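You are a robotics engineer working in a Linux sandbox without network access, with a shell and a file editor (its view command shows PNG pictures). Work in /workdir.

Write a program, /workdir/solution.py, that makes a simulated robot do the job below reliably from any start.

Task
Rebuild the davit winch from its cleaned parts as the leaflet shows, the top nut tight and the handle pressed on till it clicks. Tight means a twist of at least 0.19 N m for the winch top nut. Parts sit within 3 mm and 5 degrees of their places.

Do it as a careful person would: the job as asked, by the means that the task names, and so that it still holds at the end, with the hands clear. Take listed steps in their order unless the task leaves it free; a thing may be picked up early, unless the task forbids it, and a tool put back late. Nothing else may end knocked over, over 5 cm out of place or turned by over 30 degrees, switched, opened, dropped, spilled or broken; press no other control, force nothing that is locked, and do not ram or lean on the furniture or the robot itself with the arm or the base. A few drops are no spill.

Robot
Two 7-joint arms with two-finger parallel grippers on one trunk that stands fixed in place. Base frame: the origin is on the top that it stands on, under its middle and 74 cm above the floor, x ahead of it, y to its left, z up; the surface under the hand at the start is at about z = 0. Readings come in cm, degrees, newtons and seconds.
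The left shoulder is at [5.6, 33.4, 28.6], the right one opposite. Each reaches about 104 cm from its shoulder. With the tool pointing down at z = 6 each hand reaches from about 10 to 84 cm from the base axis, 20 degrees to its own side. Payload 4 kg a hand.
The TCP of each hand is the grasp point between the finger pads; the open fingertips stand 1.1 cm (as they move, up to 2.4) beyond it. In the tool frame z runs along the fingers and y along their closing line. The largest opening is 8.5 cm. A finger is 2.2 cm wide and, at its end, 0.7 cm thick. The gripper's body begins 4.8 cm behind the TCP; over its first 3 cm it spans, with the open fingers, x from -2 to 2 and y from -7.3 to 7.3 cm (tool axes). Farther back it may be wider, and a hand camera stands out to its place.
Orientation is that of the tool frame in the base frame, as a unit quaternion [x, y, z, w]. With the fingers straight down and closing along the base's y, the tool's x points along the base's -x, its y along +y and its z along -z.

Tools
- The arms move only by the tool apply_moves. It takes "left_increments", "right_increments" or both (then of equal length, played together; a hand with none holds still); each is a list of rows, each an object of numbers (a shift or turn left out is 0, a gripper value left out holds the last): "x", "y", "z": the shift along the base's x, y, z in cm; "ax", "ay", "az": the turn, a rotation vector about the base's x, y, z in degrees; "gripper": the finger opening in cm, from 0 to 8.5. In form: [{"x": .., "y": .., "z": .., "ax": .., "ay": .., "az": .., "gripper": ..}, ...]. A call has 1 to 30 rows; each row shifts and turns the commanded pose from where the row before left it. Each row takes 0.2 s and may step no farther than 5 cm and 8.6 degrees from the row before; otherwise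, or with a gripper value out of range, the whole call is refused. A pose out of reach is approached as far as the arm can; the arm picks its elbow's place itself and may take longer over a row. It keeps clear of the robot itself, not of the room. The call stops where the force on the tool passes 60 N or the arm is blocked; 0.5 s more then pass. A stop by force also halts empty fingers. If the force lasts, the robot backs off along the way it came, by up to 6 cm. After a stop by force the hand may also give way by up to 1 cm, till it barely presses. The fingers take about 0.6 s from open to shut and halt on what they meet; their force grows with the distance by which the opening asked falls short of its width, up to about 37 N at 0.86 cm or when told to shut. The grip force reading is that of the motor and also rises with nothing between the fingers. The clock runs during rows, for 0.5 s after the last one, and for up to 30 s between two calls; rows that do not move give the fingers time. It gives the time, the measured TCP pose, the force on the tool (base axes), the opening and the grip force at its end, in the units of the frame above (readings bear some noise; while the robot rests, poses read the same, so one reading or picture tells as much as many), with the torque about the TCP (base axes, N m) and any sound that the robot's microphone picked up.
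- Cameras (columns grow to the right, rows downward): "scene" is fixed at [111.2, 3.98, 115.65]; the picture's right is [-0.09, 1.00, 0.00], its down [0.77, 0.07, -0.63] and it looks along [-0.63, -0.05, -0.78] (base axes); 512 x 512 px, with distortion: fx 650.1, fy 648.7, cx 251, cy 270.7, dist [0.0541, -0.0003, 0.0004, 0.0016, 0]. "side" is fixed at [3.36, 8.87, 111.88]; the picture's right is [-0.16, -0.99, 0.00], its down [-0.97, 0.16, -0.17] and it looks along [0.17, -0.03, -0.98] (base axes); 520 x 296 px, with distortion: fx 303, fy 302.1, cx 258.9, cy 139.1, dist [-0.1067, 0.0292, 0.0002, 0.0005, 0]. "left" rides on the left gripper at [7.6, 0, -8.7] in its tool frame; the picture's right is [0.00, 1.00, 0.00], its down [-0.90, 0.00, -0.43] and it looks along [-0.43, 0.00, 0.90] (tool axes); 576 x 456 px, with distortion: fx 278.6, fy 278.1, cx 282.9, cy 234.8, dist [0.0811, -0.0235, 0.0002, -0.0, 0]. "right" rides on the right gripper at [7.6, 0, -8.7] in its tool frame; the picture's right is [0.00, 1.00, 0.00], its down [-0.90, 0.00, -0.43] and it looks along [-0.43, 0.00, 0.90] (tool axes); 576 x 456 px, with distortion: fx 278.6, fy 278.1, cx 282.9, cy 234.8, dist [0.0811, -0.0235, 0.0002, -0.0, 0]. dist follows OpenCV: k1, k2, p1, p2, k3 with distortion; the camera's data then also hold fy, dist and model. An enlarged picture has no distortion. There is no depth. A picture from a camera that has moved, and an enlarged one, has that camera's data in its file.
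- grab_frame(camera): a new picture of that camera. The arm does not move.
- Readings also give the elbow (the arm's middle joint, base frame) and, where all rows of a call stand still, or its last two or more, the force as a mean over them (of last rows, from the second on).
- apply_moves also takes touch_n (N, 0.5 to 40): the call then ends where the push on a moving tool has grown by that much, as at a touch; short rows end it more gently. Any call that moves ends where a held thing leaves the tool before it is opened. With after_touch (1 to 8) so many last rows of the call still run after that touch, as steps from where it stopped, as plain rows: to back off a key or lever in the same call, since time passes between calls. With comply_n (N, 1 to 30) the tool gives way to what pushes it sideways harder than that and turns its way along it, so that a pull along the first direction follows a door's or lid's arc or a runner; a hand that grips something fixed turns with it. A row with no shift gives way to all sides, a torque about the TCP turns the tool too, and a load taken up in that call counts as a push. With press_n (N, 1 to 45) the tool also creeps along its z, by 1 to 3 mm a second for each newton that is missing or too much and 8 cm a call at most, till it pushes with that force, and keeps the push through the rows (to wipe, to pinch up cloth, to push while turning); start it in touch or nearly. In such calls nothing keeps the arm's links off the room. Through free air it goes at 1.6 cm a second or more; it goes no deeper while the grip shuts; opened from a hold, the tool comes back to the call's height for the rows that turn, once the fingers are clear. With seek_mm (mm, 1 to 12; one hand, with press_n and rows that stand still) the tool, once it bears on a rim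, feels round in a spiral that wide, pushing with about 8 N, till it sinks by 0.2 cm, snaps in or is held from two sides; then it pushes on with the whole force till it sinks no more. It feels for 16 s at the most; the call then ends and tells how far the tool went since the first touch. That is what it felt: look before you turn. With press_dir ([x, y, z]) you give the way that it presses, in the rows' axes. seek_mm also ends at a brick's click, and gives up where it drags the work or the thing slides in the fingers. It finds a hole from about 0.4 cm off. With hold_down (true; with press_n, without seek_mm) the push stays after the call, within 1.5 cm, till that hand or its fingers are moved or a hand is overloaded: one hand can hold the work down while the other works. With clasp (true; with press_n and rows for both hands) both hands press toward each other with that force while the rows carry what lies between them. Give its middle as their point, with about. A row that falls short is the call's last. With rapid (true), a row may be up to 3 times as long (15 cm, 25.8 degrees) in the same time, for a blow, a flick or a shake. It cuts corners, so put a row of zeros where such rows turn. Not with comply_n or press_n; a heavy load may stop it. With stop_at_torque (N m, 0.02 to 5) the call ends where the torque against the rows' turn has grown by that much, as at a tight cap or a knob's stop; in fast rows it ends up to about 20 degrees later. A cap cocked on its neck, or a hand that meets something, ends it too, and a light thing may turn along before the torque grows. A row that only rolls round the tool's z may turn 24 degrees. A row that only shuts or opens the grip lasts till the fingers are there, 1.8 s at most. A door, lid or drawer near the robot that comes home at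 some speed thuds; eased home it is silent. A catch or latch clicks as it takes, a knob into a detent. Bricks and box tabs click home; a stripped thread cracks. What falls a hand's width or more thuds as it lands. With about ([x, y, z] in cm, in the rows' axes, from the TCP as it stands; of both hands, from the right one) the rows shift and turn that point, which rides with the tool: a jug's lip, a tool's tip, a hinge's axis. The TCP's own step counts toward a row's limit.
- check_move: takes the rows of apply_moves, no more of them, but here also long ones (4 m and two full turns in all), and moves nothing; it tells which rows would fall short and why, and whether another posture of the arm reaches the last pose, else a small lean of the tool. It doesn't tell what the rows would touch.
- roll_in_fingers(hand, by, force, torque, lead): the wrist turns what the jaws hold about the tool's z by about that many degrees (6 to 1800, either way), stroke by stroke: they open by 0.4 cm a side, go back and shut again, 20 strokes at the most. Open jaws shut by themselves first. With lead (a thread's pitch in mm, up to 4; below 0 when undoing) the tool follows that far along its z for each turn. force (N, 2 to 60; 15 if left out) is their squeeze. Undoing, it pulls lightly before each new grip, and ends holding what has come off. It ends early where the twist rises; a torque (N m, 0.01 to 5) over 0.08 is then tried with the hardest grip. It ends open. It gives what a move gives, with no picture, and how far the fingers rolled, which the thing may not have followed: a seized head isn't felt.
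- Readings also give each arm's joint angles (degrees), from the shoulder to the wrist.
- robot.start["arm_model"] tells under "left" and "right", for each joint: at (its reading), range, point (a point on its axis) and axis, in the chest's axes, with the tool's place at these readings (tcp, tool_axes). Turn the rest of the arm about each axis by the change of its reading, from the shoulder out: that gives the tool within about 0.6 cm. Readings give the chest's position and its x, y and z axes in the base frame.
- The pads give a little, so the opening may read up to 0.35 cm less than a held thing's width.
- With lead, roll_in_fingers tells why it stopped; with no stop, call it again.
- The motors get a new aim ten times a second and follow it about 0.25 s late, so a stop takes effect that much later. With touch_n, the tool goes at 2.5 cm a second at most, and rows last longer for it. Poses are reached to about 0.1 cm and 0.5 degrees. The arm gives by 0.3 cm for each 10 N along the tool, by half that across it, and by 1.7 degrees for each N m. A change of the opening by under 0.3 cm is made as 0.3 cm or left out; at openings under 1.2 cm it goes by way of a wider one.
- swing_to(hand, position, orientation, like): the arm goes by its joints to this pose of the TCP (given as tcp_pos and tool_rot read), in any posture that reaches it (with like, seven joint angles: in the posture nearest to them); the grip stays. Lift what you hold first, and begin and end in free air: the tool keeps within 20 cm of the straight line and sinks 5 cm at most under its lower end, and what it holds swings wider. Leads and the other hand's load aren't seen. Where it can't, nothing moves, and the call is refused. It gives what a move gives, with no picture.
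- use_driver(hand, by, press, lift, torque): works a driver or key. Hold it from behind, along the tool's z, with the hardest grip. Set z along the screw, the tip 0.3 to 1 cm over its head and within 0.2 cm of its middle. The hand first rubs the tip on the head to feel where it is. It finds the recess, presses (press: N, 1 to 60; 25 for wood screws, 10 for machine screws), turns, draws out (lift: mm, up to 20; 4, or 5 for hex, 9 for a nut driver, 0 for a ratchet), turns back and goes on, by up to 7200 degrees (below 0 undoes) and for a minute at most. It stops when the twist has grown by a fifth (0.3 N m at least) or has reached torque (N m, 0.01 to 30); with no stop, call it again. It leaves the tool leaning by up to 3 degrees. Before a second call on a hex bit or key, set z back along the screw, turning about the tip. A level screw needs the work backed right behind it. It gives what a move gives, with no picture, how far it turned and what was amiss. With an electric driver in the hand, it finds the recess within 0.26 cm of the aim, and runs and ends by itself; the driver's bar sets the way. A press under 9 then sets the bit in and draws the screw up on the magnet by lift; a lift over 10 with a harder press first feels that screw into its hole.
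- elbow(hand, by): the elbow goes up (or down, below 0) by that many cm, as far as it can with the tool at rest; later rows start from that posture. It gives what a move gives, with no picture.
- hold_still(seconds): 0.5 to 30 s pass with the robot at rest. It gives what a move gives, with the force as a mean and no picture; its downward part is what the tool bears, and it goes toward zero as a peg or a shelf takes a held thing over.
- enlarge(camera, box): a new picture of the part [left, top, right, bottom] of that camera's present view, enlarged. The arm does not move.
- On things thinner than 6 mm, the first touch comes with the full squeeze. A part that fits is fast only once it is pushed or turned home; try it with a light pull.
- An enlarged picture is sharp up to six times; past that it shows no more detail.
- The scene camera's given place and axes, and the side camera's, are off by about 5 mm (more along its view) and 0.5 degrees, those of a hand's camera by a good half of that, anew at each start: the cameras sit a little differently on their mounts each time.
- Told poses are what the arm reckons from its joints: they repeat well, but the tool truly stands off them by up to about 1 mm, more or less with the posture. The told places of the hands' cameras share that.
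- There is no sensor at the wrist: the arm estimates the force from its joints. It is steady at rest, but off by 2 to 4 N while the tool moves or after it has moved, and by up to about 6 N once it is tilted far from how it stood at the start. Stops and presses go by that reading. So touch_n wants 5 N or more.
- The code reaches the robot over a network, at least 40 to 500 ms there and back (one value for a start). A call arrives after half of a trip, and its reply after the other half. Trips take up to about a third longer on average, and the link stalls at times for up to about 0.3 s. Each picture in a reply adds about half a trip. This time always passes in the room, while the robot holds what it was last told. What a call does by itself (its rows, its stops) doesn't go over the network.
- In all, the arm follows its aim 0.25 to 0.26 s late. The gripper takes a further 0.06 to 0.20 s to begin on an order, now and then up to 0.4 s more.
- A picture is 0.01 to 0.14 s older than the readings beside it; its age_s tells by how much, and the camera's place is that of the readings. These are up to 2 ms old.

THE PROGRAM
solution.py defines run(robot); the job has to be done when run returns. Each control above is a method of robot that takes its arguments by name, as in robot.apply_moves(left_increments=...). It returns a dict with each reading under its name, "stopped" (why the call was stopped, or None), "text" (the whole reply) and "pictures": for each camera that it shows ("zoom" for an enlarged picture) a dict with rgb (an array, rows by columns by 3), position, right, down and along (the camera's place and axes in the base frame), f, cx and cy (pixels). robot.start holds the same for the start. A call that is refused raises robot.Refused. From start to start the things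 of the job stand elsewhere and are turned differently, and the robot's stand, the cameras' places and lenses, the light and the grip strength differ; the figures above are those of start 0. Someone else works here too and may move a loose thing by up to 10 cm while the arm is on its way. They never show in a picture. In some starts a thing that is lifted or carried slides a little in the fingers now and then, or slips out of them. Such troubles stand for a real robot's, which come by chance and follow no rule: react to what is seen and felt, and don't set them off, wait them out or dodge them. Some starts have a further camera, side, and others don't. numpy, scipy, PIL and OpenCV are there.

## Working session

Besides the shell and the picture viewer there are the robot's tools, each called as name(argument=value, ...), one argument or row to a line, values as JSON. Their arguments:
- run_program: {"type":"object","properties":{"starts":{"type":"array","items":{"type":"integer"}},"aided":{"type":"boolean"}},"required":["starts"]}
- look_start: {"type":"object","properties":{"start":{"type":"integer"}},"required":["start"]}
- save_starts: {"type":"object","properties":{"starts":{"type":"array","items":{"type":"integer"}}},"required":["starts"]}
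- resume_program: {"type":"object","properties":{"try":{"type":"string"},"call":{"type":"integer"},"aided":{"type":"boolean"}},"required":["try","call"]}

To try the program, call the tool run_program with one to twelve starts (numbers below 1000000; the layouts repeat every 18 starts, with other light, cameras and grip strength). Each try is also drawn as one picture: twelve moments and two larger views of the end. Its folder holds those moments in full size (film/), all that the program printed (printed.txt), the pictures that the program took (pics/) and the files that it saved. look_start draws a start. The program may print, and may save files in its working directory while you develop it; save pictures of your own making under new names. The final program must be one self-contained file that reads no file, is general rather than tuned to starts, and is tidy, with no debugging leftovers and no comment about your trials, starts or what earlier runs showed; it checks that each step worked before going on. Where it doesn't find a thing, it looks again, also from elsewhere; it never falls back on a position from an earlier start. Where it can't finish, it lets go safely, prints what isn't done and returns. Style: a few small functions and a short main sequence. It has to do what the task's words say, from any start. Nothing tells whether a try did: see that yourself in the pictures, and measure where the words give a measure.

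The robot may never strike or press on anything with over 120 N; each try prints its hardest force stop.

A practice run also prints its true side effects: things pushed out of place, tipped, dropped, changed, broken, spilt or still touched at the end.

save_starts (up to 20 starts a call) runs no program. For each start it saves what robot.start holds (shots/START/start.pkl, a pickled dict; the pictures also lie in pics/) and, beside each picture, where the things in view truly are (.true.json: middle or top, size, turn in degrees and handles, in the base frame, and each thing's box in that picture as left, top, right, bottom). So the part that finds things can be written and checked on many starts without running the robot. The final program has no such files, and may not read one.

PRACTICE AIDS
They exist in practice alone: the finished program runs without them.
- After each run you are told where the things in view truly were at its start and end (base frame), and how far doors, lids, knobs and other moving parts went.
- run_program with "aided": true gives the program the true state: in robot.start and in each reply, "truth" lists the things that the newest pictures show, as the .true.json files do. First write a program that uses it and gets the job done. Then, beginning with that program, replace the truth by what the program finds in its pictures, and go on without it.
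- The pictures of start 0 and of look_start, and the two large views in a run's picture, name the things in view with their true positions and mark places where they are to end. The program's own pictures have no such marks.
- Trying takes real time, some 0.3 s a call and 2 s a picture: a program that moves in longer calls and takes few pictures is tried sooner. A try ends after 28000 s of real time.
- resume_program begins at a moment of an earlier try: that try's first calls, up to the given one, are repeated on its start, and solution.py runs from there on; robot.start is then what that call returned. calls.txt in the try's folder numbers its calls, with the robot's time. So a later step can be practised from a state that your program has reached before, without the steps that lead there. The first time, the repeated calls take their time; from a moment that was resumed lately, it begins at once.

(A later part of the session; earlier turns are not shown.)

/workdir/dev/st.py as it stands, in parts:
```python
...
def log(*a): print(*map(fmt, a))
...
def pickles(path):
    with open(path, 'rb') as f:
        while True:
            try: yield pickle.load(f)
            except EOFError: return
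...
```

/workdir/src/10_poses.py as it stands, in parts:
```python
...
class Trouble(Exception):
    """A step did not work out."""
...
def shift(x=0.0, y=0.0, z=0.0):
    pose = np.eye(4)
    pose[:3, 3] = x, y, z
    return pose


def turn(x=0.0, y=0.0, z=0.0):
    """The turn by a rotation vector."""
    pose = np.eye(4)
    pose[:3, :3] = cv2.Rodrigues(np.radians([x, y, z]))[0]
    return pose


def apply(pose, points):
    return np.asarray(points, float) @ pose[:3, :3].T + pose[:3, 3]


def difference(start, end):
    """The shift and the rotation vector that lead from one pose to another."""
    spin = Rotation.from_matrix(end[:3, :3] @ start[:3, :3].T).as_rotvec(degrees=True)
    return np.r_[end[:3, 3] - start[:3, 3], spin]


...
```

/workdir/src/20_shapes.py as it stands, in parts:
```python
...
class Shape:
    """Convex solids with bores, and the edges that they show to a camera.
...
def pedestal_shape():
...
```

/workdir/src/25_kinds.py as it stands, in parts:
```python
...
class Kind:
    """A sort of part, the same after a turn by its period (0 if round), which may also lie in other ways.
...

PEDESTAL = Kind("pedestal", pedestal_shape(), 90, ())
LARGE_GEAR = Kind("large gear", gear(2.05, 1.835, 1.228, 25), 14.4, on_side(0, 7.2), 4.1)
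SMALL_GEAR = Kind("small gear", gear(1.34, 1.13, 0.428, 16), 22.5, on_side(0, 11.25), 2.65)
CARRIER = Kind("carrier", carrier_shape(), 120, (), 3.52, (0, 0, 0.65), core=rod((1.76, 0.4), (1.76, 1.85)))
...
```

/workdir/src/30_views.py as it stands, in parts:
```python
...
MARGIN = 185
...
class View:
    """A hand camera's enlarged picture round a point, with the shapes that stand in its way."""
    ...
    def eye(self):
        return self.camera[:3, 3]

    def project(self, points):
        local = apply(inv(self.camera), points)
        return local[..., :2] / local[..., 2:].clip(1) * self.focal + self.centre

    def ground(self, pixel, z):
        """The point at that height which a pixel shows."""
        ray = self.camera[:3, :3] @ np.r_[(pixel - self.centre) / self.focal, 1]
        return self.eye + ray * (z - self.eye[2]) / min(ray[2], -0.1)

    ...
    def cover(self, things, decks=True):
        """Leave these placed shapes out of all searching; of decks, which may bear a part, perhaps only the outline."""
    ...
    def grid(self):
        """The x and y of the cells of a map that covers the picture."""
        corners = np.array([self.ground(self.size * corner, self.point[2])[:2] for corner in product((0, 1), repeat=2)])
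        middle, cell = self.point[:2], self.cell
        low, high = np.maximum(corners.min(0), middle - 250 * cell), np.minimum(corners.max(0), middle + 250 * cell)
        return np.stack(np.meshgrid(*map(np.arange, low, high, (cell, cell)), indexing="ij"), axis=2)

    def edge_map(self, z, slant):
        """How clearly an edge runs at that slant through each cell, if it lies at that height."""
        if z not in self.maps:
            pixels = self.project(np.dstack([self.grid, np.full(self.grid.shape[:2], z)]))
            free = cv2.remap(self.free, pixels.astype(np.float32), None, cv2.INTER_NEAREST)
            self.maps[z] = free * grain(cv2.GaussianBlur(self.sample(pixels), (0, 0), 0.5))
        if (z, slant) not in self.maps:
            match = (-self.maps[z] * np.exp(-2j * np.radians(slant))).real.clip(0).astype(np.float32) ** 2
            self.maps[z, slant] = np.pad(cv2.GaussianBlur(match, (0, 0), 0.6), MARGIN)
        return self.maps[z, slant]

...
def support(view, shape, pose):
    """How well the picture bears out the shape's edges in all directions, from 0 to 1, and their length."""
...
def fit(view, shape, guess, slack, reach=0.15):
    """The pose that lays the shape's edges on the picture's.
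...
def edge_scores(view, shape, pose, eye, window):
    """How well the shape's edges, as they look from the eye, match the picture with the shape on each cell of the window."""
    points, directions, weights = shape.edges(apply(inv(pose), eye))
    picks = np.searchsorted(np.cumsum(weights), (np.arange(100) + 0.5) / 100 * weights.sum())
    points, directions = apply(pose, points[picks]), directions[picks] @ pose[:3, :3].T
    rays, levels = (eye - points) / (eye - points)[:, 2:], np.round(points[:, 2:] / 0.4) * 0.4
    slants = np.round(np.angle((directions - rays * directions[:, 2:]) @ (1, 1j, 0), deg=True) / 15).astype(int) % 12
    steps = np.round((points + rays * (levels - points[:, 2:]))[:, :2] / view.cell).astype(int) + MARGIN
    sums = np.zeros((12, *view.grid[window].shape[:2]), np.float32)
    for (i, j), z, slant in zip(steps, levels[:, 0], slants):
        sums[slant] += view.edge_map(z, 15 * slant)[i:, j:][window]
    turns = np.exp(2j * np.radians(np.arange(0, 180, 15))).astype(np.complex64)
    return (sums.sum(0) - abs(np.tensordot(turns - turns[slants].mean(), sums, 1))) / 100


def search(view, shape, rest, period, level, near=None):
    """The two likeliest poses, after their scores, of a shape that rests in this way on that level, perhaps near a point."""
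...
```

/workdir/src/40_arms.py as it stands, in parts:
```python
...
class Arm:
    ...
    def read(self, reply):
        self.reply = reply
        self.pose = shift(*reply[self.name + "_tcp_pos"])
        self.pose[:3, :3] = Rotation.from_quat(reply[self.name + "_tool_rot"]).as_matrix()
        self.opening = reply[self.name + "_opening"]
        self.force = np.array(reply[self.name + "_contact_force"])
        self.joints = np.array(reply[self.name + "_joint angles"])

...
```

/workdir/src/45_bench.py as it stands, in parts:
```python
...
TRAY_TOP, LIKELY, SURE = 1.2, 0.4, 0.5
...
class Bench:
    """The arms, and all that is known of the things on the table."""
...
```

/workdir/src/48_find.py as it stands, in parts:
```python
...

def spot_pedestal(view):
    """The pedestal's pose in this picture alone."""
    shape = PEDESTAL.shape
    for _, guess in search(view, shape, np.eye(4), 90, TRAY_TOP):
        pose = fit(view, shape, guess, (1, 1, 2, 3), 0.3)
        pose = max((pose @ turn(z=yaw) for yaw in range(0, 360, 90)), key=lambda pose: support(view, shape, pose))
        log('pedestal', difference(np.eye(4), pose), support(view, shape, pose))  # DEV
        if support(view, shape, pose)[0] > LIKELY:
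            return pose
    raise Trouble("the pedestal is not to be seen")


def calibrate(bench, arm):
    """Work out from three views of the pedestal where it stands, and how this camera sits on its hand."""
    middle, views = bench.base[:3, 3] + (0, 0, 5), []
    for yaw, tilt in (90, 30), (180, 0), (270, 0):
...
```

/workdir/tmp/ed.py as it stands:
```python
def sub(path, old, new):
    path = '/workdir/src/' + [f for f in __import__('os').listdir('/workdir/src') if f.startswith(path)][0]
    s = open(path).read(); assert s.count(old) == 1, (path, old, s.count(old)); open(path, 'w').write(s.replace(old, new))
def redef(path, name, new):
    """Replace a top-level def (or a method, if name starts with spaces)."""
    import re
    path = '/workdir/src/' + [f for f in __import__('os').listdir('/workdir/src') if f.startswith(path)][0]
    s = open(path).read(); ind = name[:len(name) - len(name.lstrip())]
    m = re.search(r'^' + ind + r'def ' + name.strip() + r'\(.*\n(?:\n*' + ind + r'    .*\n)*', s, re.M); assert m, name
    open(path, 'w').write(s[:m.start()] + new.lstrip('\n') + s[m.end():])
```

```bash
cd /workdir && cat src/60_handling.py; cat dev/build.sh dev/rec.py dev/truth.py dev/st.py tmp/ed.py
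```

```text
# ---------------------------------------------------------------- handling

THREAD_PITCH, NUT_TWIST = 2.0, 0.26  # mm, N m


def approach(bench):
    """Go above a part and look at it again, until the plan for it holds."""
    plan = choose(bench)
    for _ in range(5):
        log_plan(bench, plan)  # DEV
        arm, part, tool = bench.use(plan.arm), plan.part, plan.hold.tool
        arm.travel(HOVER @ tool, tool)
        arm.grip(plan.hold.width + PLAY)
        look_again(bench, arm, part)
        plan = choose(bench)
        change = difference(tool, plan.hold.tool)
        if plan.arm is arm and plan.part is part and norm(change[:3]) < 1.2 and norm(change[3:]) < 20:
            return plan
    raise Trouble(f"no steady way to the {part.kind.name} was found")


def pick_up(plan):
    """Take the part from just below the hand and lift it."""
    arm, hold, name = plan.arm, plan.hold, plan.part.kind.name
    above = shift(*2.2 * (hold.pose[:3, 2] if lean_of(hold.pose) < 45 else np.array([0, 0, 1]))) @ hold.tool
    if abs(arm.opening - hold.width - PLAY) > 0.3:
        arm.grip(hold.width + PLAY)
    if arm.move(above, step=1, touch_n=14):
        arm.settle(above)
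        arm.move(hold.tool, step=0.6, touch_n=9)
    if norm(difference(arm.pose, hold.tool)[:3]) > 0.3:
        raise Trouble(f"the fingers met something at the {name}")
    arm.load = Load(plan.part, inv(arm.pose) @ hold.pose, hold.width, arm.pose)
    arm.grip(0)
    log('  gripped', arm.opening, hold.width)  # DEV
    if arm.opening > hold.width + 0.2:
        raise Trouble(f"the {name} sits askew in the fingers")
    arm.move(above, step=1, touch_n=25)
    if arm.reply["stopped"]:
        raise Trouble(f"the {name} is stuck")
    arm.rise()


def let_go(arm):
    """Open the fingers a little and lift them off the part."""
    load, arm.load = arm.load, None
    load.part.pose = arm.pose @ load.pose
    arm.grip(load.width + PLAY)
    arm.move(shift(z=2.5) @ arm.pose, step=1)


def set_down(arm, tool):
    """Set the held part down with the tool in that pose."""
    part = arm.load.part
    arm.travel(shift(z=3) @ tool, tool)
    arm.move(shift(z=-0.2) @ tool, step=0.5, touch_n=7)
    let_go(arm)
    if lean_of(part.pose) < 45:
        part.pose = shift(*part.pose[:2, 3], apply(part.pose, part.kind.shape.corners)[:, 2].min()) @ turn(z=yaw_of(part.pose))


def held_sighting(view, arm):
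    """The held part in the picture. If it is not where it was gripped, it may have slid or swung between the pads."""
    kind, pads, found = arm.load.part.kind, shift(z=finger_reach(arm.load.width) - 0.5), []
    for drop, ahead, swing in product((0, 0.4, 0.8), (0, 0.3, -0.3), (0, 10, -10)):
        pose = shift(z=-drop) @ arm.pose @ shift(ahead) @ pads @ turn(y=swing) @ inv(pads) @ arm.load.pose
        found.append(sighting(view, kind, pose, (0.3, 0.15, 3, 5), 0.2, 0.9 if found else 1.0))
        if found[0][1].support > SURE:
            break
    return max(found, key=itemgetter(0))[1]


def measure_held(bench, arm):
    """Measure how the part sits in the hand. Returns how far the pedestal seems shifted from here."""
    load, part = arm.load, arm.load.part
    shape = part.kind.shape
    arm.rest()
    part.pose = arm.pose @ load.pose
    view = arm.look(apply(part.pose, (0, 0, shape.size[2] * 0.8)), 2 * shape.size[1] + 7)
    dump(bench, 'held', index=bench.parts.index(part), pose=load.pose)  # DEV
    seen = held_sighting(view, arm)
    log_held(bench, view, part, seen)  # DEV
    if seen.support < 0.3:
        raise Trouble(f"the {part.kind.name} is not seen in the fingers")
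    part.pose, load.pose = seen.pose, inv(arm.pose) @ seen.pose
    view.screens += [(other.kind.shape, other.pose) for other in bench.parts if other.seated or other is part]
    base = fit(view, PEDESTAL.shape, bench.base, (0.1, 0.02, 0.02, 0.3))
    log('  base', difference(bench.base, base), support(view, PEDESTAL.shape, base))  # DEV
    return base @ inv(bench.base)


def line_up(bench, arm, goal):
    """Bring the held part just over its pin or shaft. Returns the tool's pose for the goal."""
    top = TRAY_TOP + bench.step.top
    arm.travel(at_height(goal, top + 1.2) @ inv(arm.load.pose), goal @ inv(arm.load.pose))
    tool = measure_held(bench, arm) @ goal @ inv(arm.load.pose)
    arm.settle(shift(z=top + 0.5 - goal[2, 3]) @ tool)
    return tool


def lower(bench, arm, goal):
    """Lower the held part over its pin or shaft, until it rests at the goal."""
    arm.clicked = False
    for _ in range(4):
        tool = line_up(bench, arm, goal)
        arm.move(shift(z=-0.25) @ tool, step=0.5, touch_n=14)
        log('  lowered', difference(tool, arm.pose), arm.force)  # DEV
        if arm.pose[2, 3] - tool[2, 3] < 0.4:
            return
    raise Trouble(f"the {arm.load.part.kind.name} does not go on")


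def screw_down(arm):
    """Turn the nut down its thread until it is tight."""
    for _ in range(6):
        arm.read(arm.robot.roll_in_fingers(hand=arm.name, by=1440, lead=THREAD_PITCH, torque=NUT_TWIST))
        log('  rolled', arm.robot.n, arm.pose[:3, 3], arm.reply['fingers rolled'], arm.reply['stopped'], arm.reply.get('heard', ''))  # DEV
        if "torque" in (arm.reply["stopped"] or ""):
            return
    raise Trouble("the top nut does not get tight")


def press_home(arm, hub):
    """Press on the handle's hub with shut fingers, harder each time, until it clicks."""
    tool = shift(*apply(hub, (0, 0, 1.7 + finger_reach(0)))) @ pointing(yaw_of(arm.pose), 0)
    arm.grip(0)
    arm.settle(shift(z=1.5) @ tool)
    for limit in {"touch_n": 25}, {"touch_n": 40}, {}:
        if not arm.clicked:
            arm.move(shift(z=-4) @ tool, step=0.2, **limit)
            log('  pressed', arm.robot.n, limit, arm.pose[:3, 3] - tool[:3, 3], arm.clicked)  # DEV
    arm.move(shift(z=4) @ tool)
    if not arm.clicked:
        raise Trouble("the handle does not click")


def check_seat(bench, arm, part, seat):
    """Look whether the part sits on its seat."""
    part.pose = seat
    arm.rest()
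    look_again(bench, arm, part)
    miss, period = difference(seat, part.pose), part.kind.period
    twist = abs((miss[5] + period / 2) % period - period / 2) if period > 30 else 0
    log('RESULT', bench.robot.n, part.kind.name, miss, versus(bench, part, part.kind))  # DEV
    if norm(miss[:2]) > 0.3 or miss[2] > 0.3 or lean_of(part.pose) > 5 or twist > 4:
        raise Trouble(f"the {part.kind.name} does not sit right")
    part.pose = seat


def mount(bench, plan):
    """Fit the held part. One that slips out on the way may still have come down on its seat."""
    arm, part, seat = plan.arm, plan.part, shift(z=-bench.step.short) @ plan.goal
    try:
        lower(bench, arm, plan.goal)
        if part.kind is NUT:
            screw_down(arm)
        let_go(arm)
        arm.move(shift(z=4) @ arm.pose)
    except Lost as lost:
        log('LOST', lost, 'call', bench.robot.n, arm.pose[:3, 3])  # DEV
        let_go(arm)
        arm.travel(HOVER @ plan.goal @ plan.grasp)
    check_seat(bench, arm, part, seat)
    if part.kind is HANDLE:
        press_home(arm, seat)
    part.seated = True


def recover(bench):
    """Free the working hand after a mishap: what it still holds goes back to where it was taken."""
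    arm = bench.arm
    bench.failures.append((arm, arm.aim))
    if arm.load and norm(difference(arm.pose, arm.load.origin)[:3]) > 0.5 and arm.opening > 0.5:
        with suppress(Trouble):
            set_down(arm, arm.load.origin)
    if arm.load:
        bench.parts.remove(arm.load.part)
        let_go(arm)
    arm.rise()


def do_step(bench, step):
    """Bring a part to its seat, by way of a free place if need be."""
    bench.step, bench.failures, effort = step, [], 0
    for arm in bench.arms:
        arm.carry = CARRY_OVER_HANDLE if step.kind is HANDLE else CARRY
    for _ in range(12):
        try:
            survey(bench, [step.kind], bench.arm.pose[:3, 3], effort)
            effort = effort + 1 if bench.lacks(step.kind) else 0
            plan = approach(bench)
            pick_up(plan)
            if plan.direct:
                return mount(bench, plan)
            set_down(plan.arm, plan.goal @ plan.grasp)
        except Trouble as trouble:
            log('TROUBLE', trouble, 'call', bench.robot.n)  # DEV
            dump(bench, 'trouble')  # DEV
            recover(bench)
    raise Trouble(f"the {step.kind.name} could not be fitted")


def run(robot):
    robot = Rec(robot)  # DEV
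    bench, undone = Bench(robot), list(STEPS)
    try:
        get_bearings(bench)
        survey(bench, SMALL_KINDS + BIG_KINDS, apply(bench.base, (0, 40, 0)))
        log_survey(bench)  # DEV
        while undone:
            do_step(bench, undone[0])
            undone.pop(0)
        print("The winch is rebuilt: the top nut is tight and the handle has clicked.")
    except Trouble as trouble:
        print(f"Stopped: {trouble}. Not fitted: {', '.join(step.kind.name for step in undone)}.")
    for arm in bench.arms:
        with suppress(Trouble):
            arm.park()

#!/bin/bash
cd /workdir
if [ $# -eq 0 ]; then cat src/*.py | grep -v '# DEV$' > solution.py; else cat src/*.py "$@" > solution.py; fi
python3 -m py_compile solution.py

# ---- development recorder
import pickle as _pk, time as _tm
class Rec:
    def __init__(s, robot):
        s._r, s.start, s.Refused, s.log = robot, robot.start, robot.Refused, []
        s.n = -1; s._f = open('rec.pkl', 'wb'); s._put('start', {}, robot.start)
    def _put(s, name, kw, out):
        o = dict(out); s.last = out; s.n += 1
        if 'pictures' in o:
            o['pictures'] = {k: dict(v, rgb=cv2.imencode('.png', v['rgb'])[1]) for k, v in o['pictures'].items()}
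        _pk.dump((name, kw, o), s._f); s._f.flush()
    def __getattr__(s, name):
        def call(**kw):
            try: out = getattr(s._r, name)(**kw)
            except s.Refused as e:
                s._put(name, kw, {'refused': str(e)}); raise
            s._put(name, kw, out); return out
        return call

# ---- development: logging against the true state
np.set_printoptions(precision=2, suppress=True, linewidth=200)
KINDS = {'large winch gear': LARGE_GEAR, 'small winch gear': SMALL_GEAR, 'gear carrier': CARRIER, 'winch pawl': PAWL, 'roller bearing': BEARING,
         'bearing spacer': SPACER, 'winch drum': DRUM, 'winch top plate': PLATE, 'winch top nut': NUT, 'winch handle': HANDLE, 'winch pedestal': PEDESTAL}
def part_of(t):
    k = KINDS[t['name']]
    yaw = 0 if not k.period else t['yaw'] + (90 if k in (CARRIER, PEDESTAL) else 0)
    return Part(k, shift(*t['centre']) @ turn(z=yaw) @ shift(*-k.shape.middle))
def fmt(x):
    if isinstance(x, (float, np.floating)): return f'{x:.2f}'
    if isinstance(x, tuple): return '(' + ' '.join(map(fmt, x)) + ')'
    return str(x)
def log(*a):
    with open('log.txt', 'a') as f: print(*map(fmt, a), file=f)
def truth_near(bench, point, kind=None):
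    ts = [t for t in bench.robot.last.get('truth', []) if t['name'] in KINDS and (kind is None or KINDS[t['name']] is kind)]
    return min(ts, key=lambda t: norm(np.subtract(t['centre'], point))) if ts else None
def versus(bench, part, kind=None):
    t = truth_near(bench, part.middle, kind)
    return t and f"true {KINDS[t['name']].name} off {part.middle - t['centre']} tilt {t['tilt']} yaw {t['yaw']}"
def log_found(bench, view, point, flat, leaning, part):
    if part is None: return log('  found nothing', point)
    log('  found' if part.support > LIKELY else '  reject', bench.robot.n, part.kind.name, part.support, part.middle, 'lean', round(lean_of(part.pose)), 'yaw', round(yaw_of(part.pose)), versus(bench, part),
        '|', *[f'{p.kind.name[:7]}{"L" if lean_of(p.pose) > 45 else ""}:{e:.1f}/{p.support:.2f}' for e, p in flat], 'lean', max(e for e, p in leaning))
def log_held(bench, view, part, seen, what='  held'):
    log(what, bench.robot.n, part.kind.name, seen.support, difference(part.pose, seen.pose), versus(bench, seen, part.kind))
def log_plan(bench, way):
    place = way.goal @ way.grasp
    log('PLAN', 'direct' if way.direct else 'aside', way.part.kind.name, way.arm.name, way.cost, way.part.middle, 'tilt', round(180 - lean_of(way.hold.tool)), 'w', way.hold.width, 'yaw', round(yaw_of(way.hold.tool)), round(yaw_of(place)), place[:3, 3], 'call', bench.robot.n, 't', way.arm.reply['t'])
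def log_survey(bench):
    log('SURVEY', len(bench.parts), 'lacks', [k.name for k in SMALL_KINDS + BIG_KINDS if bench.lacks(k)], 'call', bench.robot.n)
ALL = {k.name: k for k in KINDS.values()}
def dump(bench, what, **more):
    """Saves the bench's state, for working on it offline."""
    state = dict(what=what, n=bench.robot.n, base=bench.base, parts=[(p.kind.name, p.pose, p.support, p.seated) for p in bench.parts],
                 leaflet=[bench.leaflet], mounts=[a.mount for a in bench.arms],
                 arm=bench.arm and bench.arm.name, step=STEPS.index(bench.step), poses=[a.pose for a in bench.arms], **more)
    with open('state.pkl', 'ab') as f: _pk.dump(state, f)
# offline: rebuild bench and view for each dumped state
exec(open('/workdir/dev/off.py').read()); exec(open('/workdir/dev/truth.py').read())
def log(*a): print(*map(fmt, a))
def dump(*a, **k): pass
def pickles(path):
    with open(path, 'rb') as f:
        while True:
            try: yield pickle.load(f)
            except EOFError: return
def states(folder, what=None, only=None):
    """Yields (state, bench, view): view is the last enlarged picture (identify) or the next one (held, seated)."""
    calls = list(pickles(f'/workdir/runs/{folder}/rec.pkl'))
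    start = calls[0][2]
    for p in start['pictures'].values(): p['rgb'] = cv2.imdecode(p['rgb'], 1)
    for s in pickles(f'/workdir/runs/{folder}/state.pkl'):
        if what and s['what'] != what or only and s['n'] not in only: continue
        robot = types.SimpleNamespace(start=start, n=s['n']); bench = Bench(robot); bench.base = s['base']
        bench.parts = [Part(ALL[n], p, q, d) for n, p, q, d in s['parts']]
        bench.leaflet = s['leaflet'][0]
        n = s['n']; bench.step = STEPS[s.get('step', min(14, sum(p.seated for p in bench.parts)))]
        if s['what'] == 'held' and 'step' not in s: n = next(i for i in range(n + 1, len(calls)) if calls[i][0] == 'enlarge')
        else: n = next(i for i in range(n, 0, -1) if calls[i][0] == 'enlarge')
        last = next(c[2] for c in calls[n::-1] if 'left_tcp_pos' in c[2])
        for a, m in zip(bench.arms, s['mounts']): a.read(last); a.mount = m
        bench.arm = bench.arms[s['arm'] == 'right']; robot.last = o = calls[n][2]; robot.n = n
        pic = dict(o['pictures']['zoom']); pic['rgb'] = cv2.imdecode(pic['rgb'], 1)
        view = View(bench.arms[calls[n][1]['camera'] == 'right'], pic, s['point'] if 'point' in s else bench.parts[s['index']].middle if 'index' in s else (30, 0, 1)); view.rgb = pic['rgb']
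        yield s, bench, view
def sub(path, old, new):
    path = '/workdir/src/' + [f for f in __import__('os').listdir('/workdir/src') if f.startswith(path)][0]
    s = open(path).read(); assert s.count(old) == 1, (path, old, s.count(old)); open(path, 'w').write(s.replace(old, new))
def redef(path, name, new):
    """Replace a top-level def (or a method, if name starts with spaces)."""
    import re
    path = '/workdir/src/' + [f for f in __import__('os').listdir('/workdir/src') if f.startswith(path)][0]
    s = open(path).read(); ind = name[:len(name) - len(name.lstrip())]
    m = re.search(r'^' + ind + r'def ' + name.strip() + r'\(.*\n(?:\n*' + ind + r'    .*\n)*', s, re.M); assert m, name
    open(path, 'w').write(s[:m.start()] + new.lstrip('\n') + s[m.end():])
```

```bash
cd /workdir && cat tmp/t4.py dev/off.py tmp/u4.py tmp/idsum.py tmp/v3.py; cat runs/016_start44/log.txt | grep -v '^    play' | head -40; free -m
```

```text
exec(open('/workdir/dev/off.py').read()); exec(open('/workdir/dev/truth.py').read())
sys.path.insert(0, '/workdir/tmp'); from tr import truth
LEAF = {0: .1, 1: -.4, 5: -12.2, 6: -2.1, 12: -4.7, 17: -6.7}
def make(s):
    robot = types.SimpleNamespace(start=pickle.load(open(f'/workdir/shots/{s}/start.pkl', 'rb')))
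    b = Bench(robot); T = truth(s)
    for t in T:
        if t['name'] not in KINDS or 'pedestal' in t['name']: continue
        p = part_of(t)
        if t['tilt'] == 90: p.pose = shift(*t['centre']) @ turn(z=t['yaw']) @ p.kind.lying[0] @ shift(*-p.kind.shape.middle)
        p.support = .7; b.parts.append(p)
    ped = [t['centre'][:2] for t in T if 'pedestal' in t['name']] + [np.add(t['centre'][:2], (-10, 32)) for t in T if 'plate' in t['name']]
    b.base = shift(*ped[0], 1.2); b.fixtures.append((LEAFLET, shift(ped[0][0] + 18.55, LEAF.get(s, ped[0][1] * 0.5), 0) @ turn(y=27)))
    return b
for s in map(int, sys.argv[1:]):
    b = make(s); out = []; t = time.time()
    for step in STEPS:
        b.step, kind, seat = step, step.kind, step.seat; target = b.base @ shift(z=step.short) @ seat
        for k in range(4):
            t1 = time.time()
            try: w = choose(b)
            except Trouble:
                p = (b.loose(kind) or [Part(kind, np.eye(4))])[0]; out.append(f'{kind.name[:7]} NONE@{p.middle[0]:.0f},{p.middle[1]:.0f}'); break
            p = w.part; b.arm = w.arm
            if w.cost > 5.5 or not w.direct: out.append(f'{p.kind.name[:7]} {"" if w.direct else "ASIDE"} {w.arm.name[0]} t{180 - lean_of(w.hold.tool):.0f} w{w.hold.width:.1f} c{w.cost:.1f}/{w.hold.cost:.1f} {time.time() - t1:.0f}s')
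            if w.direct: break
            p.pose = w.goal if lean_of(w.goal) > 45 else shift(*w.goal[:2, 3], 1.2) @ turn(z=yaw_of(w.goal))
        p.pose, p.seated = b.base @ seat, True
    print(s, round(time.time() - t), '|'.join(out), flush=True)
# offline harness: load the sources and a recording
import glob, pickle, sys, time, types
exec(''.join(open(f).read() for f in sorted(glob.glob('/workdir/src/*.py'))))
def stream(path):
    out = []
    with open(path, 'rb') as f:
        while True:
            try: name, kw, o = pickle.load(f)
            except EOFError: return out
            for p in o.get('pictures', {}).values(): p['rgb'] = cv2.imdecode(p['rgb'], 1)
            out.append((name, kw, o))
def load(folder):
    log = stream(glob.glob(f'/workdir/runs/{folder}*/rec.pkl')[0])
    robot = types.SimpleNamespace(start=log[0][2])
    arms = {n: Arm(robot, n) for n in ('left', 'right')}
    views = []
    for i, (name, kw, o) in enumerate(log):
        if 'left_tcp_pos' in o:
            for a in arms.values(): a.read(o)
        if name == 'enlarge' and 'pictures' in o and kw['camera'] in arms:
            v = View(arms[kw['camera']], o['pictures']['zoom']); v.rgb = o['pictures']['zoom']['rgb']; v.truth = o.get('truth', []); v.n = i
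            views.append(v)
    return log, arms, views
def draw(view, items, scale=1, crop=None):
    im = cv2.resize(view.rgb, None, fx=scale, fy=scale, interpolation=cv2.INTER_CUBIC)
    for shape, pose, *label in items:
        p = visible_edges(view, shape, pose)[0]
        if not len(p): continue
        px = (view.project(apply(pose, p)) + .5) * scale - .5
        for u, v in px: cv2.circle(im, (int(round(u)), int(round(v))), 0, (0, 255, 0), -1)
        if label: cv2.putText(im, label[0], (int(px[:, 0].min()), int(px[:, 1].min()) - 2), 0, .4, (255, 255, 0), 1)
    return im
def sheet(ims, cols, out='/workdir/tmp/a.png', rot=False):
    h, w = max(i.shape[0] for i in ims), max(i.shape[1] for i in ims)
    S = np.zeros((h * -(-len(ims) // cols), w * cols, 3), np.uint8)
    for k, i in enumerate(ims): S[k // cols * h:k // cols * h + i.shape[0], k % cols * w:k % cols * w + i.shape[1]] = i
    cv2.imwrite(out, S[..., ::-1])
np.set_printoptions(precision=3, suppress=True, linewidth=170)
exec(open('/workdir/dev/st.py').read())
for a in sys.argv[1:]:
    f,*only=a.split(':')
    for s,b,v in states(f,'identify',[int(x) for x in only]):
        t=time.time(); identify(b,v,[ALL[k] for k in s['kinds']],b.parts[s['known']] if s['known'] is not None else None)
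import sys,re,collections
S=collections.defaultdict(list)
for l in sys.stdin:
    l=re.sub(' +',' ',l)
    m=re.match(r'\s*(found|reject) (\d+) ([a-z ]+) ([\d.-]+) \[.*?\] lean (\d+) yaw \S+ true ([a-z ]+) off \[(.*?)\] tilt (\d+)',l)
    if not m: print(l[:170].rstrip()); continue
    off=[float(x) for x in m[7].split()]; a,b=int(m[5]),int(m[8])
    good=m[3]==m[6] and max(map(abs,off))<.3 and min(abs(a-b),abs(180-a-b))<4
    if good and m[1]=='found': S[m[3]].append(float(m[4]))
    elif m[1]=='reject' and (max(map(abs,off))>2.5 or m[3] in('top plate','drum','carrier','handle') and m[3]!=m[6]): S['junk'].append(float(m[4]))
    else: print(l[:185].rstrip())
for k,v in S.items(): print(k,len(v),sorted(v)[:4],sorted(v)[-2:])
import sys,pickle,collections,re,glob
def pickles(path):
    with open(path,'rb') as f:
        while True:
            try: yield pickle.load(f)
            except EOFError: return
cnt=collections.Counter(); ex={}
for d in sorted(glob.glob(f'/workdir/runs/{sys.argv[1]}*')):
    for n,(name,kw,o) in enumerate(pickles(d+'/rec.pkl')):
        t=o.get('text') or o.get('refused') or ''
        if name=='check_move' and 'fall short' not in t: continue
        for l in t.split('\n'):
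            if re.search('short|refus|no way|meet|blocked',l) :
                k=(name,re.sub(r'-?\d+(\.\d+)?','#',l)[:260]); cnt[k]+=1; ex.setdefault(k,[]).append(f"{d[-2:]}:{n}")
for k,v in cnt.most_common(25): print(v,k,ex[k][:5])
pedestal [35.52  1.62  0.07  0.16 -0.4  -0.03] (0.69 193.73)
pedestal [35.65  1.51  1.05 -0.42 -0.36  0.19] (0.30 181.38)
pedestal [35.26  1.54  0.69 -1.18 -0.27 -0.3 ] (0.39 179.87)
pedestal [35.4   1.56  0.03  0.27 -0.24  0.26] (0.74 163.66)
pedestal [35.57  1.47  0.78 -0.56 -0.13  0.03] (0.30 181.62)
pedestal [35.27  1.55  0.58 -0.64  0.   -0.17] (0.39 181.25)
pedestal [35.63  1.65  0.09 -0.11 -0.32 -0.07] (0.71 184.15)
pedestal [35.26  1.49  0.76 -0.66  0.36  0.06] (0.42 181.44)
pedestal [35.45  1.61  1.15  0.33  0.19 -0.06] (0.35 184.42)
pedestal [35.41  1.54  0.87 -0.1   0.21 -0.03] (0.32 184.96)
pedestal [35.41  1.44  0.11  0.39 -0.12 -0.05] (0.70 192.87)
pedestal [35.58  1.47  0.78 -0.7  -0.02  0.03] (0.30 181.58)
pedestal [35.26  1.48  0.78 -0.65  0.21  0.  ] (0.43 181.34)
pedestal [35.46  1.6   1.16  0.29  0.2  -0.06] (0.34 169.47)
pedestal [35.35  1.54  0.1   0.04 -1.13 -1.36] (0.53 173.93)
pedestal [35.77  1.65  0.02 -0.78 -0.05 -0.11] (0.60 181.90)
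               total        used        free      shared  buff/cache   available
Mem:            3984         312        3748          13          95        3672
Swap:              0           0           0
```

```bash
cd /workdir && cp -r src tmp/src_016 && cat > tmp/e1.py <<'EOF'
exec(open('/workdir/tmp/ed.py').read())
sub('30', """            match = (-self.maps[z] * np.exp(-2j * np.radians(slant))).real.clip(0).astype(np.float32) ** 2
            self.maps[z, slant] = np.pad(cv2.GaussianBlur(match, (0, 0), 0.6), MARGIN)
""", """            match = (-self.maps[z] * np.exp(-2j * np.radians(slant))).real.clip(0, 1).astype(np.float32) ** 2
            self.maps[z, slant] = np.pad(np.rint(255 * cv2.GaussianBlur(match, (0, 0), 0.6)).astype(np.uint8), MARGIN)
""")
sub('30', "sums = np.zeros((12, *view.grid[window].shape[:2]), np.float32)", "sums = np.zeros((12, *view.grid[window].shape[:2]), np.uint16)")
sub('30', "return (sums.sum(0) - abs(np.tensordot(turns - turns[slants].mean(), sums, 1))) / 100", 
"return (sums.sum(0, np.float32) - abs(np.tensordot(turns - turns[slants].mean(), sums, 1))) / (100 * 255)")
sub('30', '"""How clearly an edge runs at that slant through each cell, if it lies at that height."""', '"""How clearly, from 0 to 255, an edge runs at that slant through each cell, if it lies at that height."""')
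redef('48', 'spot_pedestal', '''
def spot_pedestal(view):
    """The pedestal's pose in this picture alone, where the camera may be nearer or farther than told."""
    shape, poses = PEDESTAL.shape, []
    for (_, guess), level in product(search(view, DECK, np.eye(4), 90, TRAY_TOP), (0, -0.8, 0.8)):
        middle = apply(guess, DECK.middle)
        pose = fit(view, shape, shift(*view.ground(view.project(middle), middle[2] + level) - middle) @ guess, (1, 1, 2, 3), 0.3)
        poses += [pose @ turn(z=yaw) for yaw in range(0, 360, 90)]
    view.cover([])
    pose = fit(view, shape, max(poses, key=lambda pose: support(view, shape, pose)), (1, 1, 2, 3))
    log('pedestal', difference(np.eye(4), pose), support(view, shape, pose))  # DEV
    if support(view, shape, pose)[0] < SURE:
        raise Trouble("the pedestal is not to be seen")
    return pose
''')
sub('25', '''PEDESTAL = Kind("pedestal", pedestal_shape(), 90, ())
''', '''PEDESTAL = Kind("pedestal", pedestal_shape(), 90, ())
DECK = Shape(PEDESTAL.shape.solids[:3], spacing=0.25)
''')
EOF
python3 tmp/e1.py && cat > tmp/w1.py <<'EOF'
exec(open('/workdir/dev/st.py').read())
import resource
for f in sys.argv[1:]:
    f,*lim=f.split(':'); lim=int(lim[0]) if lim else 8
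    calls=pickles(f'/workdir/runs/{f}/rec.pkl'); start=next(calls)[2]
    for p in start['pictures'].values(): p['rgb']=cv2.imdecode(p['rgb'],1)
    b=Bench(types.SimpleNamespace(start=start)); k=0
    print(f)
    for name,kw,o in calls:
        if 'left_tcp_pos' in o:
            for a in b.arms: a.read(o)
        if name=='enlarge':
            k+=1
            if k==1: continue
            if k>lim: break
            pic=dict(o['pictures']['zoom']); pic['rgb']=cv2.imdecode(pic['rgb'],1)
            v=View(b.arms[kw['camera']=='right'],pic,(35,0,1.2) if k==2 else (35,0,6)); t=time.time()
            try: spot_pedestal(v)
            except Trouble as e: print(e)
            print('   ',kw['camera'],round(time.time()-t,1),'s',resource.getrusage(0).ru_maxrss//1000,'MB')
EOF
OMP_NUM_THREADS=1 python3 tmp/w1.py 016_start44:12 016_start42 016_start36
```

```text
016_start44
pedestal [35.52  1.62  0.07  0.16 -0.4  -0.03] (0.69 193.73)
    right 1.1 s 165 MB
pedestal [35.41  1.72  0.01  0.24 -0.37  0.  ] (0.72 182.43)
    right 1.2 s 165 MB
pedestal [35.27  1.55  0.02  0.18 -0.95 -0.14] (0.60 184.13)
    right 1.3 s 165 MB
pedestal [35.75  1.68  0.01 -0.36 -0.06  0.02] (0.77 165.19)
    right 1.3 s 165 MB
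pedestal [35.42  1.56  0.06  0.31 -0.28  0.11] (0.72 184.38)
    right 1.1 s 173 MB
pedestal [35.4   1.56  0.02  0.27 -0.23  0.21] (0.74 163.67)
    right 1.1 s 173 MB
pedestal [35.39  1.71  0.02 -0.   -0.1  -0.01] (0.70 182.21)
    right 1.2 s 173 MB
pedestal [35.32  1.54  0.05  0.05 -0.35 -0.04] (0.69 177.96)
    right 1.3 s 173 MB
pedestal [35.75  1.68  0.01 -0.36 -0.05 -0.01] (0.71 174.57)
    right 1.3 s 173 MB
pedestal [35.65  1.69  0.14 -0.11 -0.32 -0.08] (0.71 189.21)
    right 1.1 s 173 MB
pedestal [35.62  1.65  0.08 -0.12 -0.32 -0.07] (0.71 184.15)
    right 1.1 s 173 MB
016_start42
pedestal [35.54  1.66  1.05  0.42  0.1   0.42] (0.61 192.35)
    right 1.0 s 173 MB
pedestal [35.56  1.57  1.01  0.08  0.16  0.44] (0.72 183.46)
    right 1.2 s 173 MB
pedestal [35.51  1.57  0.97  0.38  0.13  0.34] (0.63 163.85)
    right 1.3 s 173 MB
pedestal [35.64  1.56  0.99  0.11 -0.24  0.4 ] (0.74 160.44)
    right 1.3 s 173 MB
pedestal [35.35  1.74  1.02  0.18  0.14 -0.48] (0.63 183.38)
    left 1.2 s 173 MB
pedestal [35.06  1.25  1.24 -0.22  0.39 -0.46] (0.60 185.28)
    left 1.4 s 173 MB
pedestal [35.65  1.    1.18 -0.21 -0.09 -0.42] (0.66 181.98)
    left 1.4 s 173 MB
016_start36
pedestal [35.52 -8.62  1.86 -0.09  0.11  0.12] (0.68 193.57)
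    right 1.1 s 173 MB
pedestal [35.6  -8.93  1.61 -0.15 -0.09  0.11] (0.73 183.38)
    right 1.1 s 173 MB
pedestal [35.53 -8.66  1.72 -0.09  0.08  0.12] (0.70 178.86)
    right 1.2 s 173 MB
pedestal [35.55 -8.53  1.72  0.1   0.04  0.19] (0.68 181.93)
    right 1.2 s 173 MB
pedestal [35.49 -8.32  2.01  0.06 -0.27  0.3 ] (0.64 183.14)
    left 1.1 s 173 MB
pedestal [35.81 -8.45  2.02  0.37  0.24  0.24] (0.71 177.77)
    left 1.2 s 173 MB
pedestal [35.59 -8.22  2.03 -0.07  0.25  0.3 ] (0.69 159.58)
    left 1.2 s 173 MB
```

```bash
cd /workdir && cat > tmp/w2.py <<'EOF'
exec(open('/workdir/dev/st.py').read())
for d in sorted(glob.glob('/workdir/runs/016_*')):
    s=next(pickles(d+'/rec.pkl'))[2]
    print(d[-2:], [(t['name'][6:],t['centre']) for t in s['truth'] if t['name'] in('winch pedestal','winch drum')], s['chest position'])
EOF
python3 tmp/w2.py; grep -h calib runs/016*/log.txt
```

```text
36 [('drum', [43.1, -27.6, 6.4]), ('pedestal', [35.6, -8.6, 9.1])] [0.02, 0.01, 28.59]
37 [('drum', [44.0, -8.4, 6.4]), ('pedestal', [35.6, 6.4, 9.1])] [-0.01, 0.02, 28.6]
38 [('drum', [43.1, -27.6, 6.4])] [0.01, -0.01, 28.58]
39 [('drum', [43.1, -17.6, 6.4]), ('pedestal', [35.6, 1.4, 9.1])] [-0.01, -0.0, 28.58]
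40 [('drum', [44.8, -12.1, 6.4]), ('pedestal', [35.6, 1.4, 9.1])] [0.02, -0.0, 28.61]
41 [('drum', [38.7, -25.7, 6.4]), ('pedestal', [30.6, -8.6, 9.1])] [0.01, -0.0, 28.58]
42 [('drum', [43.1, -17.6, 6.4]), ('pedestal', [35.6, 1.4, 9.1])] [0.01, 0.02, 28.58]
43 [('drum', [43.1, -17.6, 6.4])] [-0.01, 0.02, 28.58]
44 [('drum', [42.7, -15.8, 6.4]), ('pedestal', [35.6, 1.4, 9.1])] [-0.02, -0.0, 28.57]
calib right [ 0.02 -0.21  0.42  0.13 -0.09  0.07] [35.58 -8.61  1.2   0.    0.    0.07]
calib left [-0.25 -0.05  0.84  0.1   0.4  -0.14] [35.54 -8.46  1.2   0.    0.    0.53]
calib right [-0.13 -0.22 -0.42 -0.02  0.05 -0.47] [35.56  6.41  1.2   0.    0.    0.36]
calib left [ 0.22 -0.12  0.17 -0.14 -0.04  0.24] [35.43  6.51  1.2   0.    0.   -0.52]
calib right [ 0.11 -0.01 -0.54 -0.29  0.19  0.  ] [35.57 -8.59  1.2   0.    0.   -0.11]
calib left [ 0.13  0.38  0.01 -0.31 -0.16  0.21] [35.57 -8.71  1.2   0.    0.    0.05]
calib right [-0.08 -0.23  0.33  0.03  0.01 -0.36] [35.51  1.47  1.2   0.    0.    0.28]
calib left [ 0.13 -0.07  0.49  0.02 -0.11  0.1 ] [35.52  1.45  1.2   0.    0.   -0.46]
calib right [-0.14  0.04  0.4  -0.19  0.37 -0.05] [35.57  1.39  1.2   0.    0.    0.14]
calib left [ 0.03 -0.1  -0.49 -0.01 -0.07  0.31] [35.49  1.3   1.2   0.    0.   -0.79]
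calib right [-0.   -0.05 -0.11 -0.02  0.15  0.02] [30.63 -8.59  1.2   0.    0.   -0.14]
calib left [ 0.37 -0.32  0.42 -0.08  0.08  0.23] [30.46 -8.53  1.2   0.    0.   -0.61]
calib right [-0.08  0.07 -0.24  0.04  0.2   0.28] [35.59  1.5   1.2   0.    0.    0.19]
calib right [ 0.17  0.03  0.42 -0.12  0.01 -0.06] [35.55  1.44  1.2   0.    0.    0.22]
calib left [ 0.15 -0.09  0.47 -0.19 -0.35 -0.04] [35.53  1.36  1.2   0.    0.   -0.19]
```

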